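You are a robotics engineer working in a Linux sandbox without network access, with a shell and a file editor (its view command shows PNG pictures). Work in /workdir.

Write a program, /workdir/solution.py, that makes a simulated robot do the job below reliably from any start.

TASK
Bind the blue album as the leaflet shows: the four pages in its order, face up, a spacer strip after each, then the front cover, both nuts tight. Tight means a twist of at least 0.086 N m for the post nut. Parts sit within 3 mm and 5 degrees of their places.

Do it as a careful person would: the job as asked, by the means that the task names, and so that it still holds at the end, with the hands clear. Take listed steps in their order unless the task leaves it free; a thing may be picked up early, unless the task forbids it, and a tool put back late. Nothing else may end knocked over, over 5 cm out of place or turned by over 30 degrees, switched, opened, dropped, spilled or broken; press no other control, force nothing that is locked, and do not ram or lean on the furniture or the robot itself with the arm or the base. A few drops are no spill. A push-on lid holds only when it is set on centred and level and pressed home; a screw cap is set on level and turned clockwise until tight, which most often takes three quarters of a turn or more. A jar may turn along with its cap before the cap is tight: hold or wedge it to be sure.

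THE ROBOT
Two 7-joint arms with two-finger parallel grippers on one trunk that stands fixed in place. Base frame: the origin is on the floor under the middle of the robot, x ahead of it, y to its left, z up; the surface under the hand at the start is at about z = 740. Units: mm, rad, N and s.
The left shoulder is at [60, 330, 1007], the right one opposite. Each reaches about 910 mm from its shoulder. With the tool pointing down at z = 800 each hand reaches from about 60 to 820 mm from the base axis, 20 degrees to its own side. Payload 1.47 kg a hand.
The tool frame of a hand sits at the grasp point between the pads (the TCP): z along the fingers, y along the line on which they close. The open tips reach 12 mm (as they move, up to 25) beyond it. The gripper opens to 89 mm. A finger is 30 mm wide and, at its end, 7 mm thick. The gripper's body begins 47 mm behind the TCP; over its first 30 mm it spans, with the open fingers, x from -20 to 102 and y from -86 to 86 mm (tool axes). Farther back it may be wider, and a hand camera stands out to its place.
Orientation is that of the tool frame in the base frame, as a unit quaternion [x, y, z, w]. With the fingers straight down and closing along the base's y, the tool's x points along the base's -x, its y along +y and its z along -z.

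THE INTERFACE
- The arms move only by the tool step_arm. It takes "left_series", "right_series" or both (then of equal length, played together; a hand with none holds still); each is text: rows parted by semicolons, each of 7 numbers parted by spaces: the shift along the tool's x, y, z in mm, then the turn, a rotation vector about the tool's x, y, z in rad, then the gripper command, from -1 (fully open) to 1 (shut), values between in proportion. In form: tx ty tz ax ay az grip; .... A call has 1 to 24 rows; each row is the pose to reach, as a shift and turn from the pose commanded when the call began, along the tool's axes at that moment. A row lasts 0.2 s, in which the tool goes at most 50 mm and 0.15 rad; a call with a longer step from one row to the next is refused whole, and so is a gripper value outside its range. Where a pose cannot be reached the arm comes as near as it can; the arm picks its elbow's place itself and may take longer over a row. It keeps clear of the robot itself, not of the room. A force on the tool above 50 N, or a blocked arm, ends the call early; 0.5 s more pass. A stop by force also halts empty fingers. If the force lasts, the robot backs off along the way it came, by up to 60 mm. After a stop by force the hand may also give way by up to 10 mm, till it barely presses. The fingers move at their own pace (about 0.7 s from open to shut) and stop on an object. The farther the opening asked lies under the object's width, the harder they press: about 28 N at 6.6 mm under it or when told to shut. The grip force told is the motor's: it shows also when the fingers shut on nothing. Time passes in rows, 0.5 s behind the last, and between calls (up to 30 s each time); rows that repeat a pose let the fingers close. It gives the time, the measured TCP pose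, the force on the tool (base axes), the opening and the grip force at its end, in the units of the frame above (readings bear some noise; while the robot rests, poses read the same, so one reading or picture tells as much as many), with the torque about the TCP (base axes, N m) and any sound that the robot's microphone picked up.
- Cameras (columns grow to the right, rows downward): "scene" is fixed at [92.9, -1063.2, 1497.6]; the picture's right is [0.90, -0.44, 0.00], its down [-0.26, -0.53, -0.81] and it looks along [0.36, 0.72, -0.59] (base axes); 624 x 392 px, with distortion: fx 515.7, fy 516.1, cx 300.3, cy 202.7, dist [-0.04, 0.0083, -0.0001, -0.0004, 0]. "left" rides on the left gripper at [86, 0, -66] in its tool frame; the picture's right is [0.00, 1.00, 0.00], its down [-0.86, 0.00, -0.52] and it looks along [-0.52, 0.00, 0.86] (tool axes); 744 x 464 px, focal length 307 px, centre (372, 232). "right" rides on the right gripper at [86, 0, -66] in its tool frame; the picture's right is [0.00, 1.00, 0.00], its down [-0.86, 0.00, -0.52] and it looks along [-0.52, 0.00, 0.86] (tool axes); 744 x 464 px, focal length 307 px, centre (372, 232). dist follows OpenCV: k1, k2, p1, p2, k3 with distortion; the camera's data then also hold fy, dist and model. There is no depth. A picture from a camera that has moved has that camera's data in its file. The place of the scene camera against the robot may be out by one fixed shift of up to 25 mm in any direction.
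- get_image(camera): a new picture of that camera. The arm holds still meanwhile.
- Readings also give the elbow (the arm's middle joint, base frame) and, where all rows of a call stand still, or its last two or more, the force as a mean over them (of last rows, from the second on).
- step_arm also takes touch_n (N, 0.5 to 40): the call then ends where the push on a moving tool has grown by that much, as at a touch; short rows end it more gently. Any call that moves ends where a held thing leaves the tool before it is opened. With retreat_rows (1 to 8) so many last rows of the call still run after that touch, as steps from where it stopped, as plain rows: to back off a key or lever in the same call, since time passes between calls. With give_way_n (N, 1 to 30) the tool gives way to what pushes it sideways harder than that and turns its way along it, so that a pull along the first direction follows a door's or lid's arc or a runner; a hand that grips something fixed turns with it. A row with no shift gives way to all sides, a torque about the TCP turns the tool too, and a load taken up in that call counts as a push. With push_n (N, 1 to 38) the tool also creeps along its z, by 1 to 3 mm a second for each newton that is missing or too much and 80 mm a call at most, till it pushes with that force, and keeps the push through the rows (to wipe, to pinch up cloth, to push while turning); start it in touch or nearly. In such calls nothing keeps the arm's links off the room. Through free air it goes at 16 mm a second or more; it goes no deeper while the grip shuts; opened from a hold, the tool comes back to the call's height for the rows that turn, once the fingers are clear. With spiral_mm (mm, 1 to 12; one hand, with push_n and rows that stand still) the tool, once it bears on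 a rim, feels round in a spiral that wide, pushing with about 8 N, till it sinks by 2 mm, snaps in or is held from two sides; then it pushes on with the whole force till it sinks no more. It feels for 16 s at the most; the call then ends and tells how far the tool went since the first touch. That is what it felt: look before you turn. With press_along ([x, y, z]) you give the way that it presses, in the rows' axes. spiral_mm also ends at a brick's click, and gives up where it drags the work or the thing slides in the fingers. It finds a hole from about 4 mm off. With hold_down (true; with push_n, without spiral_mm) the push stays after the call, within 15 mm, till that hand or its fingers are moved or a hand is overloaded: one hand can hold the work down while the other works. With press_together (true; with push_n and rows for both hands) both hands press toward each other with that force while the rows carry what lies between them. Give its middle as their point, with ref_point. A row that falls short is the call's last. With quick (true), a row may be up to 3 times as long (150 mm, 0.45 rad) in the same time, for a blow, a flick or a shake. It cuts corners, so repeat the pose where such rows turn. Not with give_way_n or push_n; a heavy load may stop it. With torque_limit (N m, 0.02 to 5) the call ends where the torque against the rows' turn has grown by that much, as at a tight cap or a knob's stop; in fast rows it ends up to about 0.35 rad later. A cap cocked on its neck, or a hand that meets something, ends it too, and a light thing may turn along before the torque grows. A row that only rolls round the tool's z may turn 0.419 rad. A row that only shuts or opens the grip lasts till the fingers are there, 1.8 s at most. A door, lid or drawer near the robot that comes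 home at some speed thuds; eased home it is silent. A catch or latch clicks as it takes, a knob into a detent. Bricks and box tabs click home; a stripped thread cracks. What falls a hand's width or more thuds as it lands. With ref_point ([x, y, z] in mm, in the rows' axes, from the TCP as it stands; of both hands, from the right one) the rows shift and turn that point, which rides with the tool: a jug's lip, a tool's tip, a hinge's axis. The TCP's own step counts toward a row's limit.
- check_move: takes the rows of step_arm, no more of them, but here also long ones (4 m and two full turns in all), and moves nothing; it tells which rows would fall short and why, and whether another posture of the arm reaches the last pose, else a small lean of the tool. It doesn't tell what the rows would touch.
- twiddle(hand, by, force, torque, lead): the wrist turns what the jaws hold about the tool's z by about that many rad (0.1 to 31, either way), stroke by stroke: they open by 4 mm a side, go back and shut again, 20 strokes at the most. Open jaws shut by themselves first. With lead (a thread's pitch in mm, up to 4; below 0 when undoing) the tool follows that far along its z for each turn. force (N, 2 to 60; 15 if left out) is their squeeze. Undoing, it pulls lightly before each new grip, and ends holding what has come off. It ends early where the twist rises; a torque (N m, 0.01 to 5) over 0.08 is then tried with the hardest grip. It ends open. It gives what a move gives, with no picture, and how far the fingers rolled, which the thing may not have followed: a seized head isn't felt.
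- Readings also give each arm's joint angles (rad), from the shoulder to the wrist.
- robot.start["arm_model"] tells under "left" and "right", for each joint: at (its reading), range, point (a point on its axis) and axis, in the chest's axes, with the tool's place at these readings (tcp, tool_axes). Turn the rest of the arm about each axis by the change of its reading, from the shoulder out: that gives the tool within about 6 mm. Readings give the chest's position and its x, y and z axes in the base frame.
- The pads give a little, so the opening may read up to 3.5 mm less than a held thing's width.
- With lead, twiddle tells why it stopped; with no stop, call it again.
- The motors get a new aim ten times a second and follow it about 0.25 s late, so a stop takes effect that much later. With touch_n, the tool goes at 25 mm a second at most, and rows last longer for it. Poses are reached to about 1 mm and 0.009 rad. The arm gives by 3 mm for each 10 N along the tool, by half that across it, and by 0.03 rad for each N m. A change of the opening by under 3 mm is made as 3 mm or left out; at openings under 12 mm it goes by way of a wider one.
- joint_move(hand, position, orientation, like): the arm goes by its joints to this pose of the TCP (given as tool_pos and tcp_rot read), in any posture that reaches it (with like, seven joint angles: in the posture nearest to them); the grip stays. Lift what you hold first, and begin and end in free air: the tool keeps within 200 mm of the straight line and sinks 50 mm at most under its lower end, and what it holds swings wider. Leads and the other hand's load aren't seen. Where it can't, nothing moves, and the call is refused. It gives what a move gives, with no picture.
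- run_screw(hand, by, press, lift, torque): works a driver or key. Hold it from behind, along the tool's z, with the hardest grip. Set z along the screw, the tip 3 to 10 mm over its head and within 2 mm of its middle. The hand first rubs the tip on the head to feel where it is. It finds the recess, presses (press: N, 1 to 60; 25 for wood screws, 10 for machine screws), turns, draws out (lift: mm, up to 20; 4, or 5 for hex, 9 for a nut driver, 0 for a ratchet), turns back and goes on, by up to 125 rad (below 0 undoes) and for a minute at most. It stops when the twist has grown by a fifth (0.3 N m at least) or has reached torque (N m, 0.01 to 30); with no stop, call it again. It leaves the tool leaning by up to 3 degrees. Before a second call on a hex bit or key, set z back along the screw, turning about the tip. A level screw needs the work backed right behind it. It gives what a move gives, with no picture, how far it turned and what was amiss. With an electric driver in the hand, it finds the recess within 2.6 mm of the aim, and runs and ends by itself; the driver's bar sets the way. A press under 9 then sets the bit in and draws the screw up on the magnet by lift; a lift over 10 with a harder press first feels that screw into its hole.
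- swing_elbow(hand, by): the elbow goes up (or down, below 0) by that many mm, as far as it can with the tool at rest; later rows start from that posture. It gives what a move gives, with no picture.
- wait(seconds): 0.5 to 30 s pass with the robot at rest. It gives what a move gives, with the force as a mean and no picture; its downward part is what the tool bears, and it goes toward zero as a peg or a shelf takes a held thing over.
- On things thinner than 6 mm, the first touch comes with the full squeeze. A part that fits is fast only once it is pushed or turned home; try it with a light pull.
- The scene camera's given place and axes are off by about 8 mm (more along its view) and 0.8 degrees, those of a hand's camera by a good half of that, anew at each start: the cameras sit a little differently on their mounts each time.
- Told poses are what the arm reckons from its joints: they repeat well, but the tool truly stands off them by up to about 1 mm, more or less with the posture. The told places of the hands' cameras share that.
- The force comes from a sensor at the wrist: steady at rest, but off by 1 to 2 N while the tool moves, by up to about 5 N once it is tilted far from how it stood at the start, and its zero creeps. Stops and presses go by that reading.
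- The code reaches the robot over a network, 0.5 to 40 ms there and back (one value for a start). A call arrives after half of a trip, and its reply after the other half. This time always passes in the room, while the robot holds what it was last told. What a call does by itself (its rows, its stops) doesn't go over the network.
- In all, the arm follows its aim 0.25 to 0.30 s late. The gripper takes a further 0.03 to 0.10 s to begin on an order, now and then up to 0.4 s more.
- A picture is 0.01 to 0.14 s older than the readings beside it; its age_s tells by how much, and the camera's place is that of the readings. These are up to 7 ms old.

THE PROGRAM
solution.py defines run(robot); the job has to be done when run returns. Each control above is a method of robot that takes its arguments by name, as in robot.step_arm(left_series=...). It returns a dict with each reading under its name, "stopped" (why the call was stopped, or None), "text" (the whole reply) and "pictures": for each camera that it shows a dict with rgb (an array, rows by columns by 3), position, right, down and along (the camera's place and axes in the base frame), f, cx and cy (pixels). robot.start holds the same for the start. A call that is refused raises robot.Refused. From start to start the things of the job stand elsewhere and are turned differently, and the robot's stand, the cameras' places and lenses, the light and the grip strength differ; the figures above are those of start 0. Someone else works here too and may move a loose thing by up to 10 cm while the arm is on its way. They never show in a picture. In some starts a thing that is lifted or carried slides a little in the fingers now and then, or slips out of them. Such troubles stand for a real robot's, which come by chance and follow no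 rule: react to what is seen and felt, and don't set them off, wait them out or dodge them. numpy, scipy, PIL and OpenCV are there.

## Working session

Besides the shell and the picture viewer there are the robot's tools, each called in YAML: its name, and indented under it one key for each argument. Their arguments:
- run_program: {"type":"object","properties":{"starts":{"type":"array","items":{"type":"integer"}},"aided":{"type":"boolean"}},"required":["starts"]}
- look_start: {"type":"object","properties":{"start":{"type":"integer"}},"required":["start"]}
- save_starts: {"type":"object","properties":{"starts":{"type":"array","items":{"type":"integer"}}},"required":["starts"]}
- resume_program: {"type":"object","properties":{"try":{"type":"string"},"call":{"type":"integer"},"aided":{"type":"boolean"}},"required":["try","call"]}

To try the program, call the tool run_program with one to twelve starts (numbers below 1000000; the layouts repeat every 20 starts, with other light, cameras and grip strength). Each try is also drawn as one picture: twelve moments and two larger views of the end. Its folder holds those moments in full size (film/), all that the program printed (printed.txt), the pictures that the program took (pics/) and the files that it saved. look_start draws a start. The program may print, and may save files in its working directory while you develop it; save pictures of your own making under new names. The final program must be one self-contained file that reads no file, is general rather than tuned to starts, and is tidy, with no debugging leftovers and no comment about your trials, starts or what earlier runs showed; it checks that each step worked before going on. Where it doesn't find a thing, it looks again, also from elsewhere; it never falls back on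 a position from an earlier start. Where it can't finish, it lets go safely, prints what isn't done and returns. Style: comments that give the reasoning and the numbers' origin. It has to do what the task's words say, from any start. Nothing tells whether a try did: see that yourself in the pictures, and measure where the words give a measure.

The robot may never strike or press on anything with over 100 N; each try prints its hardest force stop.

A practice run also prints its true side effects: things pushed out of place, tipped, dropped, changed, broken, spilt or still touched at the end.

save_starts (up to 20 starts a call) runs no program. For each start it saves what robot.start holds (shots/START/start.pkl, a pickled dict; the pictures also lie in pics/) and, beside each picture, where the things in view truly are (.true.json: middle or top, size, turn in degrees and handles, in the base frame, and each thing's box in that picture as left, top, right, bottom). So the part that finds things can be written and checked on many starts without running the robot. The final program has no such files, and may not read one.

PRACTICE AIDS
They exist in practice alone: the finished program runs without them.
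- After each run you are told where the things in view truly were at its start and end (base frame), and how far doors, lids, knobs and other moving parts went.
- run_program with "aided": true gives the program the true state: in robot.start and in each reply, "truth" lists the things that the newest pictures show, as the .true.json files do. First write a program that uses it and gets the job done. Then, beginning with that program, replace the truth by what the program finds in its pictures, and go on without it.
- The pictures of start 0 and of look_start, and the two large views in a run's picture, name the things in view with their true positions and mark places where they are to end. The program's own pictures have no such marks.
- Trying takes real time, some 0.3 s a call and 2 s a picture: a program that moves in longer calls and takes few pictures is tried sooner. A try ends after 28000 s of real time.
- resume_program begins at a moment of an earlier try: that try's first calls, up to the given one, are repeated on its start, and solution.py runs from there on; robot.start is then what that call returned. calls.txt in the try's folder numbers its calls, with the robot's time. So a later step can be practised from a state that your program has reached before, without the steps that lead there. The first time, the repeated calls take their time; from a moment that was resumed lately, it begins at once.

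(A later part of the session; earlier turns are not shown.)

```bash
cd /workdir; ls; wc -l src/*; cat mk.sh; cat src/p1_vision.py
```

```text
__pycache__
a1.py
a2.py
a3.py
a4.py
a5.py
ba.py
ba2.py
base.py
cal7.pkl
dev.py
ex1.py
ex2.py
ex3.py
good_019.py
mk.sh
mkstate.py
mont.py
mount1.pkl
o1.py
o2.py
o3.py
o9.pkl
pics
poses1.pkl
runs
shots
solution.py
src
src_v1
src_v2
start0
summ.py
t1.py
t10.py
t11.py
t12.py
t13.py
t14.py
t2.py
t3.py
t4.py
t5.py
t6.py
t7.py
t8.py
t9.py
tab.py
v
   36 src/dbg.py
    8 src/e1.py
   22 src/e2.py
    9 src/e3.py
   48 src/exp.py
  292 src/p1_vision.py
  168 src/p2_parts.py
  195 src/p3_hand.py
  534 src/p4_job.py
    4 src/st10.py
    3 src/state.py
    8 src/x.py
 1327 total
#!/bin/sh
cd /workdir; cat src/p1_vision.py src/p2_parts.py src/p3_hand.py src/p4_job.py src/dbg.py $1 > solution.py; python3 -m py_compile solution.py && wc -l solution.py
import itertools

import cv2
import numpy as np
from scipy.ndimage import gaussian_filter1d
from scipy.optimize import least_squares
from scipy.spatial.transform import Rotation

# ---------------------------------------------------------------- poses (4 x 4, mm)


def pose(at=(0, 0, 0), turn=(0, 0, 0)):
    """The pose with this place and this rotation vector (rad)."""
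    T = np.eye(4)
    T[:3, :3] = Rotation.from_rotvec(turn).as_matrix()
    T[:3, 3] = at
    return T


def level(x, y, z, yaw=0.0):
    """A level pose, turned by yaw degrees."""
    return pose((x, y, z), (0, 0, np.radians(yaw)))


def shifted(T, x=0.0, y=0.0, z=0.0):
    """T moved along the base's axes."""
    return pose((x, y, z)) @ T


def inv(T):
    return np.linalg.inv(T)


def apply(T, points):
    return np.asarray(points, float) @ T[:3, :3].T + T[:3, 3]


def distance(A, B):
    return np.linalg.norm(A[:3, 3] - B[:3, 3])


def turn_of(T):
    return Rotation.from_matrix(T[:3, :3]).as_rotvec()


def yaw_of(T):
    return np.degrees(np.arctan2(T[1, 0] - T[0, 1], T[0, 0] + T[1, 1]))


def tilt_of(T):
    return np.degrees(np.arccos(np.clip(T[2, 2], -1, 1)))


def wrap(degrees, period=360):
    return (degrees + period / 2) % period - period / 2


def grid(xs, ys, z=0.0):
    """Points on a plane, as rows (ys) by columns (xs) by 3."""
    x, y = np.meshgrid(xs, ys)
    return np.dstack([x, y, np.full(x.shape, z)])


# ---------------------------------------------------------------- edge models
# An edge model is an array of rows: point (3), outward normal (3), sign, foot. The sign is 1
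# where the inside is the brighter side, -1 where it is the darker, 0 where that depends on
# what lies behind. An edge with foot 1 counts only if its side wall faces the camera, one with
# foot -1 only if it doesn't: of a thin wall just the outer edge can be told.


def polygon(corners, z=0.0, sign=0, foot=0, pitch=4.0):
    """Edge points along an anticlockwise polygon; the corners, where edges blur, are left out."""
    corners = np.asarray(corners, float)
    rows = []
    for a, b in zip(corners, np.roll(corners, -1, 0)):
        length = np.linalg.norm(b - a)
        along = (b - a) / length
        count = max(2, round(length / pitch))
        for s in np.linspace(2, length - 2, count):
            rows.append([*(a + s * along), z, along[1], -along[0], 0, sign, foot])
    return np.array(rows)


def rectangle(x0, x1, y0, y1, **how):
    return polygon([(x0, y0), (x1, y0), (x1, y1), (x0, y1)], **how)


def hexagon(x, y, flats, **how):
    """A hexagon, flats mm across, with two of its flats facing along y."""
    a = np.radians(np.arange(6) * 60)
    return polygon(np.c_[np.cos(a), np.sin(a)] * flats / np.sqrt(3) + (x, y), **how)


def circle(x, y, radius, z=0.0, sign=0, foot=0, count=14):
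    a = np.arange(count) * 2 * np.pi / count
    return np.array([[x + radius * c, y + radius * s, z, c, s, 0, sign, foot]
                     for c, s in zip(np.cos(a), np.sin(a))])


def slab(x0, x1, y0, y1, thick, pitch):
    """A sheet's silhouette."""
    return np.vstack([rectangle(x0, x1, y0, y1, foot=-1, pitch=pitch),
                      rectangle(x0, x1, y0, y1, z=-thick, foot=1, pitch=pitch)])


def printed_hexagon(x, y, flats, width, z=0.0):
    """A bright line along a hexagon: an outer and an inner edge."""
    return np.vstack([hexagon(x, y, flats + width, z=z, sign=1, pitch=6),
                      hexagon(x, y, flats - width, z=z, sign=-1, pitch=6)])


def photo(outer, inner):
    """A photo's white border."""
    return np.vstack([rectangle(*outer, sign=1), rectangle(*inner, sign=-1)])


# The parts' measures were taken from rectified close-ups. A part's frame lies on its top face,
# midway between its holes; x runs through the holes, a sheet reaches out along -y.
POST_X = 32.0        # posts and holes are 64 mm apart
POST_HEIGHT = 60.0   # above the back cover's face
BACK_THICK = 4.0
BOSS_Y, BOSS_FLATS, BOSS_HEIGHT = -82.0, 30.0, 9.0   # the hexagon on every sheet: its handle
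HOLES = np.vstack([circle(x, 0, 3.7) for x in (-POST_X, POST_X)])
BOSS = printed_hexagon(0, BOSS_Y, 15.6, 1.1, z=BOSS_HEIGHT)
PAGE = np.vstack([slab(-55, 55, -144, 10, 3, pitch=6), HOLES, BOSS])
PAGE_A = np.vstack([PAGE, photo((-43.3, 12.8, -61.4, -13.7), (-37.8, 9.6, -58.1, -17.0)),
                    photo((0.2, 45.4, -138.3, -100.9), (5.0, 42.6, -135.3, -103.7))])
PAGE_B = np.vstack([PAGE, photo((-12.4, 44.1, -61.4, -13.7), (-6.7, 40.9, -58.1, -17.0)),
                    photo((-44.6, 0.2, -138.3, -100.9), (-40.0, -2.6, -135.3, -103.7))])
COVER = np.vstack([slab(-58, 58, -148, 12, 4, pitch=4), HOLES, BOSS] + [
    printed_hexagon(x, y, 29.6, 1.6)
    for x, y in ((30, -65.4), (30, -98.6), (0.5, -48.9), (0.5, -115.2))])
STRIP = np.vstack([rectangle(-52, 52, -9, 9, pitch=2.5), HOLES,
                   rectangle(-52, 52, -9, 9, z=-9, foot=1)])
NUT = circle(0, 0, 12.1, count=48)   # its top's rim; the dark wall hardly shows
# The back cover: its cream endpaper, and its rim, whose wide side tells where the posts are.
ENDPAPER = rectangle(-52, 52, -142, -12, sign=1, pitch=3)
BACK = np.vstack([ENDPAPER, rectangle(-58, 58, -148, 12, pitch=12)])

# ---------------------------------------------------------------- seeing


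def finger_reach(width):
    """How far the tips stand beyond the TCP at this opening (felt on a table top)."""
    return np.interp(width, (0, 26, 40, 60, 89), (25.0, 25.2, 24.4, 21.3, 12.4))


class View:
    """A hand camera's picture with the camera's pose; the fingers' region is masked."""

    def __init__(self, picture, camera, tool, width, cast=1.0):
        self.rgb = (picture["rgb"] / cast).astype(np.float32)
        self.focal = picture["f"]
        self.centre = np.array([picture["cx"], picture["cy"]]) - 0.5   # to pixel indices
        self.camera, self.tool = camera, tool
        self.free = np.ones(self.rgb.shape[:2], np.uint8)
        tip = finger_reach(width)
        for side in (-1, 1):
            # The pad and the link behind it, as boxes: x from, x to, y from, y to, z from, z to.
            for box in ((-16, 17, -1, 8, tip - 42, tip + 1), (-16, 19, -1, 13, tip - 45, tip - 13),
                        (-14, 22, 0, 24, tip - 58, tip - 30), (-14, 22, 5, 60, tip - 75, tip - 50)):
                corners = [(x, side * (width / 2 + y), z)
                           for x in box[:2] for y in box[2:4] for z in box[4:]]
                hull = cv2.convexHull(self.project(apply(tool, corners)).astype(np.int32))
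                cv2.fillConvexPoly(self.free, hull, 0)

    def project(self, points):
        """Pixels of base points; those behind the camera land far outside the picture."""
        q = apply(inv(self.camera), points)
        return np.where(q[..., 2:] > 5, self.focal * q[..., :2] / np.maximum(q[..., 2:], 5)
                        + self.centre, -1e4)

    def sample(self, pixels, image=None):
        pixels = np.asarray(pixels, np.float32)
        return cv2.remap(self.rgb if image is None else image, pixels[..., 0], pixels[..., 1],
                         cv2.INTER_LINEAR)

    def sees(self, pixels):
        return self.sample(np.reshape(pixels, (1, -1, 2)), self.free)[0] > 0

    def colour(self, T, points):
        """The median colour at these points of a part, or None if few of them show."""
        pixels = self.project(apply(T, points)).reshape(-1, 2)
        seen = self.sees(pixels)
        if seen.mean() < 0.25:
            return None
        return np.median(self.sample(pixels[seen][None])[0], 0) + 1

    def search(self, model, plane, half, yaws, count=1, cell=1.5):
        """Where the model fits best on a plane, within half mm of the plane's origin.

        The picture is rectified onto the plane and the model's edge directions are correlated
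        with the picture's. Directions of log-colour gradients don't depend on the light.
        Gives (score, pose) pairs, best first; 1 would be a perfect match.
        """
        model = model[model[:, 2] == 0]
        middle = (model[:, :2].min(0) + model[:, :2].max(0)) / 2
        points = (model[:, :2] - middle) @ (1, 1j) / cell
        normals = model[:, 3:5] @ (1, 1j)
        radius, span = int(np.abs(points).max()) + 2, int(half / cell)
        size = 2 * (radius + span) + 1
        axis = (np.arange(2 * size) - size + 0.5) * cell / 2   # twice as fine, against aliasing
        pixels = self.project(apply(plane, grid(axis, axis)))
        flat = cv2.resize(self.sample(pixels), (size, size), interpolation=cv2.INTER_AREA)
        seen = cv2.erode(self.sample(pixels, self.free)[::2, ::2], np.ones((5, 5)))
        flat = np.log(flat + 10)
        slope = (cv2.Sobel(flat, -1, 1, 0) + 1j * cv2.Sobel(flat, -1, 0, 1)) / 8
        # Squaring makes an edge and its opposite alike; a slope of 4 % a cell counts half.
        field = (slope ** 2).mean(2) / ((np.abs(slope) ** 2).mean(2) + 0.04 ** 2) * seen
        field = cv2.GaussianBlur(np.dstack([field.real, field.imag]).astype(np.float32), (0, 0), 0.6)
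        best = np.full((2 * span + 1,) * 2, -1, np.float32)
        best_yaw = np.zeros_like(best)
        for yaw in yaws:
            spin = np.exp(1j * np.radians(yaw))
            at, way = points * spin, (normals * spin) ** 2 / len(points)
            stamp = np.zeros((2 * radius + 1, 2 * radius + 1, 2), np.float32)
            np.add.at(stamp, (np.rint(at.imag).astype(int) + radius,
                              np.rint(at.real).astype(int) + radius), np.c_[way.real, way.imag])
            score = cv2.matchTemplate(field, stamp, cv2.TM_CCORR)
            best_yaw[score > best] = yaw
            best = np.maximum(best, score)
        found = []
        for _ in range(count):
            row, column = np.unravel_index(best.argmax(), best.shape)
            T = level((column - span) * cell, (row - span) * cell, 0, best_yaw[row, column])
            found.append((float(best[row, column]), plane @ T @ pose((*-middle, 0))))
            cv2.circle(best, (int(column), int(row)), int(12 / cell), -1, -1)
        return found

    def edges(self, model, T, reach):
        """For each model point in sight: the nearest clear edge across it, within reach px."""
        points, normals = apply(T, model[:, :3]), model[:, 3:6] @ T[:3, :3].T
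        facing = np.sign(((self.camera[:3, 3] - points) * normals).sum(1) - 10)
        pixels = self.project(points)
        along = self.project(points + 0.1 * np.cross(T[:3, 2], normals)) - pixels
        along /= np.linalg.norm(along, axis=1, keepdims=True) + 1e-9
        across = along[:, ::-1] * (1, -1)
        across *= np.sign(((self.project(points + 0.1 * normals) - pixels) * across).sum(1))[:, None]
        shown = ((facing * model[:, 7] >= 0) & self.sees(pixels + (reach + 1) * across)
                 & self.sees(pixels - (reach + 1) * across))
        model, pixels, along, across = model[shown], pixels[shown], along[shown], across[shown]
        if not len(model):
            return model, pixels, across, np.zeros(0), np.zeros(0)
        steps = np.arange(-reach - 2.5, reach + 2.51, 0.5)
        line = pixels[:, None] + steps[:, None] * across[:, None]
        profile = sum(self.sample(line + k * along[:, None]) for k in (-1.5, -0.5, 0.5, 1.5)) / 4
        slope = gaussian_filter1d(profile, 1.4, axis=1, order=1, mode="nearest") * 2
        sign = model[:, 6:7]
        strength = np.where(sign == 0, np.sqrt((slope ** 2).mean(2)), -sign * slope.mean(2))
        before, here, after = strength[:, :-2], strength[:, 1:-1], strength[:, 2:]
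        steps = steps[1:-1]
        # Contrast against the local brightness; past 15 % a pixel an edge is as good as any.
        contrast = here / (profile.mean(2)[:, 1:-1] + 20)
        merit = np.tanh(contrast / 0.15) * np.exp(-0.5 * (steps / (0.8 * reach)) ** 2)
        merit *= (here >= before) & (here > after) & (np.abs(steps) <= reach)
        pick = np.arange(len(model)), merit.argmax(1)
        bend = np.minimum(before[pick] - 2 * here[pick] + after[pick], -1e-6)
        offset = steps[pick[1]] + np.clip(0.25 * (before[pick] - after[pick]) / bend, -0.25, 0.25)
        trust = np.clip((contrast[pick] - 0.015) / 0.035, 0, 1) * (merit[pick] > 0)
        return model, pixels, across, offset, trust

    def fit(self, model, T, slack, reaches=(6, 4, 3, 2, 2), shift=(0, 0, 0)):
        """Refines a part's pose on the picture's edges; gives the pose and its support.

        slack says how far T may be off: mm along and degrees about the part's own axes. The fit
        starts from T with this shift. The support is the share of the model's points in sight
        that have an edge within a pixel.
        """
        slack = np.array(slack, float) * np.repeat((1, np.pi / 180), 3)
        hub = pose((*model[:, :2].mean(0), 0))
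        change = np.append(shift, np.zeros(3))

        def moved(step):
            return T @ hub @ pose(step[:3], step[3:]) @ inv(hub)

        for reach in reaches:
            shown, pixels, across, offset, trust = self.edges(model, moved(change), reach)
            if len(shown) < 0.25 * len(model):
                return T, 0.0

            def miss(step):
                now = self.project(apply(moved(step), shown[:, :3]))
                return ((now - pixels) * across).sum(1) - offset

            for _ in range(4):
                error = miss(change)
                slopes = np.array([miss(change + 1e-3 * e) - error for e in np.eye(6)]).T / 1e-3
                weight = trust / (1 + (error / (0.25 * reach)) ** 2) ** 2
                change = change - np.linalg.solve(
                    slopes.T @ (weight[:, None] * slopes) + np.diag(slack ** -2),
                    slopes.T @ (weight * error) + change / slack ** 2)
        return moved(change), float(np.mean(trust * (np.abs(miss(change)) < 1)))
```

```bash
cd /workdir; cat src/p2_parts.py
```

```text
# ---------------------------------------------------------------- the parts

# Colours as the hand cameras show them once the endpaper is balanced to its cream.
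COLOURS = {"pink": (175, 85, 135), "yellow": (191, 167, 83), "black": (60, 60, 61),
           "teal": (60, 141, 146), "blue": (57, 65, 93), "wood": (164, 130, 93),
           "steel": (151, 150, 152), "cream": (205, 200, 180)}


def off_colour(rgb, name):
    """How far a colour is from a named one in log colour; brightness doesn't count."""
    return np.inf if rgb is None else float(np.std(np.log(np.divide(rgb, COLOURS[name]))))


class Kind:
    """A kind of loose part: how it looks and how it is held."""

    def __init__(self, name, colour, model, thick, width, period=360):
        self.name, self.colour, self.model, self.thick = name, colour, model, thick
        self.width = width     # between the pads
        self.period = period   # the least turn (degrees) after which it looks the same
        self.is_sheet = period == 360
        low, high = model[:, :2].min(0), model[:, :2].max(0)
        self.middle = np.append((low + high) / 2, 0)
        self.corners = grid(*np.array([low, high]).T).reshape(-1, 3)
        self.top = grid(*np.linspace(low, high, 24).T).reshape(-1, 3)   # what a hand can run into
        if self.is_sheet:
            self.top = np.vstack([self.top, hexagon(0, BOSS_Y, BOSS_FLATS, z=BOSS_HEIGHT)[:, :3]])
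        outline = model[(model[:, 2] == 0) & (model[:, 6] == 0)]
        self.face = outline[:, :3] - 4 * outline[:, 3:6]   # the margin: it is plain on all parts
        # Where the finger tips go: beside a sheet's boss, or down at another part's foot.
        self.handle = pose((0, BOSS_Y, 0) if self.is_sheet else (0, 0, -thick))

    def slack(self, shift, lift, tilt):
        """How far a fit may move it; a nut's small, round rim tells little of tilt or turn."""
        if self.period < 90:
            return shift, shift, lift, 0.3, 0.3, 0.01
        return shift, shift, lift, tilt, tilt, 5

    def has_colour(self, view, T):
        """Whether the part at T has this kind's colour. Light and shade shift one by up to 0.06."""
        rgb = view.colour(T, self.face)
        nearest = min(off_colour(rgb, kind.colour) for kind in KINDS)
        return off_colour(rgb, self.colour) < min(nearest + 0.03, 0.15)

    def locate(self, view, T, slack, shifts):
        """The best fit from T and from T shifted in these ways, and its support.

        A single start may take a wall's foot for its top edge. Of like fits the nearest wins.
        """
        fits = [(*view.fit(self.model, T, self.slack(*slack), shift=shift), np.linalg.norm(shift))
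                for shift in shifts]
        return max(fits, key=lambda fit: fit[1] - 0.015 * fit[2])[:2]

    def confirm(self, view, T, slack):
        """The part's pose if it lies within about 5 mm of T, else None.

        True fits have a support over 0.75, false ones mostly under 0.5.
        """
        T, support = self.locate(view, T, slack, grid((0, -3, 3), (0, -3, 3)).reshape(-1, 3))
        log('confirm', self.name, round(support, 2), show(T), self.has_colour(view, T))  #DBG
        return T if support > 0.62 and self.has_colour(view, T) else None


PAGES = {colour: Kind(colour + " page", colour, model, 3, BOSS_FLATS) for colour, model in
         (("pink", PAGE_A), ("yellow", PAGE_B), ("black", PAGE_A), ("teal", PAGE_B))}
FRONT = Kind("front cover", "blue", COVER, 4, BOSS_FLATS)
SPACER = Kind("spacer strip", "wood", STRIP, 9, 18, period=180)
POST_NUT = Kind("post nut", "steel", NUT, 16, 24.5, period=4)
KINDS = [*PAGES.values(), FRONT, SPACER, POST_NUT]


def candidates(view, kind, plane, half, count):
    """Scored guesses at parts whose top lies in this plane, within half mm of its origin."""
    guesses = view.search(kind.model, plane, half, range(0, kind.period, 4), count,
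                          cell=2 if kind.is_sheet else 1.5)
    # A nut scores over 0.65; the squares of the board's grid, which are as wide, up to 0.45.
    return [guess for guess in guesses if kind is not POST_NUT or guess[0] > 0.55]


def best_fits(view, guesses, slack, reaches):
    """Fits (kind, pose) guesses; of those that hold up, the best one claims each place."""
    found = []
    for kind, T in guesses:
        T, support = view.fit(kind.model, T, kind.slack(*slack), reaches)
        if support > 0.7 and kind.has_colour(view, T):
            found.append((kind.is_sheet, support, kind, T))
    parts = []   # sheets go first, as their spines can pass for strips
    for *_, kind, T in sorted(found, key=lambda entry: entry[:2], reverse=True):
        if all(distance(T, other) > 17 for _, other in parts):
            parts.append((kind, T))
    return parts


def find_lying(view, centre, half):
    """All parts that lie level within half mm of centre, a pose on the surface that bears them."""
    guesses = [(kind, T) for kind in KINDS for _, T in candidates(
        view, kind, centre @ pose((0, 0, kind.thick)), half, 2 if kind.is_sheet else 5)]
    return best_fits(view, guesses, (5, 1, 1), (6, 4, 3, 2, 2))


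def find_askew(view, kind, centre, heights):
    """Parts of one kind round centre that may lie on other things: higher, and tilted."""
    leans = [(0, 0, 0)]
    if kind is not POST_NUT:
        leans += [np.radians(tilt) * np.array([np.cos(way), np.sin(way), 0]) for tilt in (12, 24)
                  for way in np.arange(8) * np.pi / 4]
    scored = [guess for height, lean in itertools.product(heights, leans) for guess in
              candidates(view, kind, centre @ pose((0, 0, height + kind.thick), lean), 90, 2)]
    scored.sort(key=lambda guess: -guess[0])
    return best_fits(view, [(kind, T) for _, T in scored[:20]], (5, 10, 8), (12, 8, 6, 4, 3, 2, 2))


# ---------------------------------------------------------------- the leaflet
# The leaflet's frame lies in the middle of its lower edge, x to the reader's right, y up the
# sheet, which leans at 60 degrees. Its steps stand in rows of five panels.
PANEL = np.array([81.6, 88.3])


def panel(step):
    """The middle of a step's panel."""
    row, column = divmod(step - 1, 5)
    return PANEL * (column - 2, 2.5 - row) + (0, 8)


def find_leaflet(view, ink, album):
    """The pose beyond the album at which the ink best matches the layout, and that match."""
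    cell = 4.0
    xs, ys = np.arange(-204, 205, cell), np.arange(12, 270, cell)
    drawings = [(*panel(step) - (0, 11), 35, 23) for step in range(1, 12)]
    drawings += [(-38, 50, 48, 33), (124, 46, 54, 38)]   # the bound album's two pictures
    x, y, _ = grid(xs, ys).transpose(2, 0, 1)
    layout = sum(np.hypot((x - cx) / rx, (y - cy) / ry) < 1 for cx, cy, rx, ry in drawings)
    band = grid(np.arange(-504, 505, cell), ys)   # 300 mm more to either side
    best = None, -1
    for ahead, yaw in itertools.product(np.arange(80, 280, 5), np.arange(-30, 31, 2.5)):
        T = level(album[0, 3] + ahead, album[1, 3] - 70, album[2, 3] - 13, yaw - 90) \
            @ pose(turn=(np.radians(60), 0, 0))   # its foot is on the table, 13 mm lower
        match = cv2.matchTemplate(view.sample(view.project(apply(T, band)), ink),
                                  layout.astype(np.float32), cv2.TM_CCOEFF_NORMED)[0]
        if match.max() > best[1]:
            best = T @ pose((cell * match.argmax() - 300, 0, 0)), match.max()
    return best


def read_leaflet(view, album):
    """The pages in the leaflet's order (its steps 2, 4, 6 and 8), or None if that isn't clear."""
    # Dividing by the paper round each pixel takes out shadows and the colour of the light.
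    smooth = cv2.GaussianBlur(view.rgb, (0, 0), 0.7) + 1
    tint = smooth / cv2.morphologyEx(smooth, cv2.MORPH_CLOSE, np.ones((45, 45)))
    T, match = find_leaflet(view, np.minimum(1 - tint.min(2), 0.5) * view.free, album)
    # The new page is a slanted patch in the middle of its panel; each pixel there votes for
    # the nearest page colour, or for none if it is nearer the pale colours of the photos.
    patch = grid(np.linspace(-28, 28, 25), np.linspace(-11, 11, 11)).reshape(1, -1, 3) \
        @ np.array([[1, -0.17, 0], [0.35, 1, 0], [0, 0, 1]])
    palette = np.array([COLOURS[name] for name in PAGES] + [(190, 190, 190), (150, 120, 100)]) / 255
    votes = []
    for step in (2, 4, 6, 8):
        pixels = view.project(apply(T, patch + (*panel(step) - (2, 1), 0)))
        seen = view.sample(pixels, tint)[0][view.sees(pixels)]
        nearest = np.linalg.norm(seen[:, None] - palette, axis=2).argmin(1)
        votes.append(np.bincount(nearest, minlength=6)[:4] / patch.shape[1])
    order = np.argmax(votes, axis=1)
    log('leaflet', round(float(match), 2), show(T), np.round(votes, 2).tolist())  #DBG
    if match < 0.45 or len(set(order)) < 4 or np.max(votes, axis=1).min() < 0.12:
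        return None
    return [list(PAGES.values())[k] for k in order]
```

```bash
cd /workdir; cat src/p3_hand.py src/dbg.py
```

```text
# ---------------------------------------------------------------- a hand

# A hand's pose is kept upright here: the tool's frame turned over, so that a hand that points
# down is a level pose with its camera on the -x side, and a grasp is part pose @ offset.
OVER = np.diag([-1.0, 1, -1, 1])
FULL_OPENING = 88.8
TIP = 25.5   # TCP to finger tips that close on a part
# From the arm model: the wrist lies 247 mm behind the TCP and 76 mm off the tool's axis, and
# 649 mm from the shoulder when the arm is straight. Work keeps a margin to that.
WRIST_BEHIND, WRIST_ASIDE, WRIST_REACH = 247.0, 76.0, 630.0
# Elbow out to the side: clear of the shoulder's singular posture, in which joints 1 and 3 wind
# up against their ends, and with room in the last joint. The arms are mirror images.
ELBOW_OUT = [-1.1, 0.6, 1.5, 2.1, -0.7, 1.1, -2.5]


def leaning(degrees, along=0.0):
    """A hand that stands on the origin's plane, leaning toward its camera's side.

    The tips are 30 mm wide, so a leaning hand stands on their corners.
    """
    lean = np.radians(degrees)
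    return pose((along, 0, 0), (0, -lean, 0)) @ pose((0, 0, TIP + 15 * np.tan(abs(lean))))


def clashes(T, opening, points):
    """How many of these points a hand would meet on its way down to T."""
    x, y, z = apply(inv(T), points).T
    # The fingers, with 2 mm round them; standing on a 3 mm page does no harm.
    fingers = (np.abs(x) < 17) & (np.abs(np.abs(y) - opening / 2 - 4) < 6) & (z > 4 - TIP)
    body = (np.abs(x + 41) < 66) & (np.abs(y) < 90) & (z > 42)
    return np.count_nonzero(fingers | body)


class Unfinished(Exception):
    """The job can't go on; the text says why."""


class Hand:
    def __init__(self, robot, name):
        self.robot, self.name = robot, name
        self.side = 1 if name == "left" else -1
        self.shoulder = np.add(robot.start["chest position"],
                               robot.start["arm_model"][name]["point"][0])
        self.mount = np.eye(4)   # the camera's true pose in its told one
        self.cast = np.ones(3)   # the colour cast of its pictures
        self.album = None        # the back cover's pose as this arm measures it
        self.read(robot.start)
        self.opening = self.width

    def read(self, reply):
        self.pose = pose(reply[self.name + "_tool_pos"],
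                         Rotation.from_quat(reply[self.name + "_tcp_rot"]).as_rotvec()) @ OVER
        self.width = reply[self.name + "_grip_width"]
        self.force = np.array(reply[self.name + "_contact_force"])
        self.joints = np.array(reply[self.name + "_joint angles"])
        return reply

    def overreach(self, T):
        """By how many mm the pose is too far from the shoulder; below 0 it is in reach."""
        way = apply(T, (0, 0, WRIST_BEHIND)) - self.shoulder
        along = way @ T[:3, 2]
        across = np.linalg.norm(way - along * T[:3, 2])
        return np.hypot(along, across - WRIST_ASIDE) - WRIST_REACH

    def within_reach(self, T):
        """T, drawn toward the shoulder as far as needed."""
        inward = (self.shoulder - T[:3, 3])[:2]
        while self.overreach(T) > 0:
            T = shifted(T, *(5 * inward / np.linalg.norm(inward)))
        return T

    def unwound(self, T):
        """A pose's yaw as this wrist gets there: its travel lies nearly all toward its own side."""
        return wrap(yaw_of(T) - 135 * self.side) + 135 * self.side

    def suits(self, T):
        """Whether the pose is in reach, and 20 degrees or more within the wrist's travel."""
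        return self.overreach(T) < 0 and -20 < self.side * self.unwound(T) < 270

    def path(self, stations, step):
        """Poses from here through the stations, step mm and 0.13 rad apart at most."""
        # The last joint reads about -2.3 at a yaw of 0; that tells which way the wrist is wound.
        wound = self.side * np.degrees(self.joints[6] + 2.3)
        yaw = wound + wrap(yaw_of(self.pose) - wound)
        poses = []
        for start, end in zip((self.pose, *stations), stations):
            spin = wrap(yaw_of(end) - yaw)
            if abs(spin) > 15:
                spin = self.unwound(end) - yaw
            lean, last_lean = (turn_of(level(0, 0, 0, -yaw_of(T)) @ T) for T in (start, end))
            turn = np.hypot(np.radians(spin), np.linalg.norm(last_lean - lean))
            way = end[:3, 3] - start[:3, 3]
            count = int(max(np.linalg.norm(way) / step, turn / 0.13)) + 1
            poses += [level(*(start[:3, 3] + s * way), yaw + s * spin)
                      @ pose(turn=lean + s * (last_lean - lean))
                      for s in np.arange(1, count + 1) / count]
            yaw += spin
        return poses

    def play(self, poses, **guards):
        """One call of step_arm through these poses; gives None, or why it was stopped."""
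        grip = 1 - 2 * self.opening / FULL_OPENING
        rows = []
        for T in poses:
            step = OVER @ inv(self.pose) @ T @ OVER
            rows.append(" ".join(f"{v:.4f}" for v in (*step[:3, 3], *turn_of(step), grip)))
        series = {self.name + "_series": "; ".join(rows)}
        return self.read(self.robot.step_arm(**series, **guards))["stopped"]

    def go(self, *stations, step=40.0, **guards):
        """Moves through these poses; gives None, or why the move was stopped."""
        poses = self.path(stations, step)
        poses.append(poses[-1])   # a row at rest: the arm follows 0.3 s late
        for first in range(0, len(poses), 22):   # 22 rows turn less than half a turn
            stopped = self.play(poses[first:first + 22], **guards)
            if stopped:
                return stopped
        return None

    def is_at(self, T, mm=4.0, degrees=2.0):
        return (distance(self.pose, T) < mm
                and np.degrees(np.linalg.norm(turn_of(inv(T) @ self.pose))) < degrees)

    def settle(self, T, point=(0, 0, 0)):
        """Moves to T, so that this point, which rides with the hand, is as true as can be had.

        The arm follows its aim in steps of about 1 mm and half a degree, and the readings show
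        them. So half a step is what can be asked for in the end.
        """
        stopped = self.go(T)
        for tolerance in (0.35, 0.45, 0.5, 0.55, 0.6, 0.7):
            miss = apply(T, point) - apply(self.pose, point)
            square = self.is_at(T, np.inf, 0.45)
            if stopped or (square and np.abs(miss[:2]).max() < tolerance):
                break
            stopped = self.go(shifted(self.pose, *miss) if square else T)
        return self.is_at(T, 2.5, 1.2)

    def lower(self, z, step, touch_n):
        """Straight down to this height or to a touch; tells whether it got (nearly) there."""
        self.go(shifted(self.pose, z=z - self.pose[2, 3]), step=step, touch_n=touch_n)
        return self.pose[2, 3] < z + 1.5

    def rub(self, radius):
        """Rises 1.5 mm from a touch and circles down by 3: a hole that caught slips over its post.

        The robot's own spiral presses with 8 N, which would lever a sheet out of the fingers.
        """
        angles = np.arange(20) * np.pi / 4
        self.play([shifted(self.pose, radius * np.cos(a), radius * np.sin(a), z)
                   for a, z in zip(angles, np.linspace(1.5, -1.5, 20))]
                  + 2 * [shifted(self.pose, z=-1.5)])

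    def grip(self, opening):
        self.opening = opening
        return self.play([self.pose])

    def holds(self, width):
        """Whether the shut fingers stand at a part of this width."""
        return self.opening == 0 and abs(self.width - width) < 2.5

    def look(self):
        picture = self.robot.get_image(camera=self.name)["pictures"][self.name]
        axes = np.array([picture["right"], picture["down"], picture["along"]]).T
        told = pose(picture["position"], Rotation.from_matrix(axes).as_rotvec())
        return View(picture, told @ self.mount, self.pose @ OVER, self.width, self.cast)

    def raised(self, z):
        """The hand's pose, lifted to this height if it is lower."""
        return shifted(self.pose, z=max(z - self.pose[2, 3], 0))

    def elbow_is_out(self):
        return self.joints[1] > 0.2 and self.joints[0] < 0.8 and 0.4 < self.joints[2] < 2.5

    def park(self):
        """To a place before its own shoulder, clear of the other hand's work and the leaflet."""
        home = level(400, 350 * self.side, 980)
        if not self.is_at(home, 10, 5):
            self.go(self.raised(880), home)
        tool = home @ OVER
        # The way by joints is refused if the tool would swing wide; that depends on the elbow.
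        for swing in (0, 150, -60, -60):
            if self.elbow_is_out() and self.is_at(home, 10, 5):
                return
            try:
                if swing:
                    self.read(self.robot.swing_elbow(hand=self.name, by=swing))
                self.read(self.robot.joint_move(
                    hand=self.name, position=tool[:3, 3].tolist(), like=ELBOW_OUT,
                    orientation=Rotation.from_matrix(tool[:3, :3]).as_quat().tolist()))
                log('joint_move', self.name, swing, self.joints)  #DBG
            except self.robot.Refused:
                continue


import pickle as _pk, time as _time
_L=[];_F=open('dbg.txt','w');_N=[0,0.0]
np.set_printoptions(suppress=True,precision=2,linewidth=200)
def show(T): return '%.2f %.2f %.2f y%.2f t%.2f'%(*T[:3,3],yaw_of(T),tilt_of(T))
def log(*a): print('[%d p%d %.0fs]'%(_N[0],len(_L)-1,_N[1]),*a,file=_F,flush=True)
_look=Hand.look
def look(self):
    v=_look(self);_L.append(dict(arm=self.name,png=cv2.imencode('.jpg',np.clip(v.rgb,0,255).astype('u1'),[1,97,cv2.IMWRITE_JPEG_SAMPLING_FACTOR,0x111111])[1],camera=v.camera,mount=self.mount,album=self.album,tool=v.tool,w=self.width,q=self.joints,call=_N[0]));return v
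Hand.look=look
class _R:
    def __init__(s,r): s.r=r;s.start=r.start;s.Refused=r.Refused
    def __getattr__(s,n):
        f=getattr(s.r,n)
        def g(**k):
            try: o=f(**k)
            except s.Refused as e:
                log('REFUSED',n,e);raise
            _N[0]+=1;_N[1]=o.get('t',_N[1])
            if o.get('stopped') and 'as much as was asked' not in o['stopped']: log('STOP',n,o['stopped'])
            odd={a:b for a,b in o.items() if not a.startswith(('left','right','chest')) and a not in ('t','text','stopped','pictures','truth')}
            if odd: log('EXTRA',n,odd)
            if 'truth' in o and n=='get_image': _T.append((_N[0],o['truth']))
            return o
        return g
_T=[]
_B=[];_init=Binder.__init__
def init(s,r): _init(s,r);_B.append(s)
Binder.__init__=init
_run=run
def run(robot):
    try: _run(_R(robot))
    finally:
        b=_B[0];log('END',_time.process_time())
        _pk.dump(dict(log=_L,truth=_T,hands={h.name:(h.mount,h.cast,h.album) for h in b.hands}),open('log.pkl','wb'))
```

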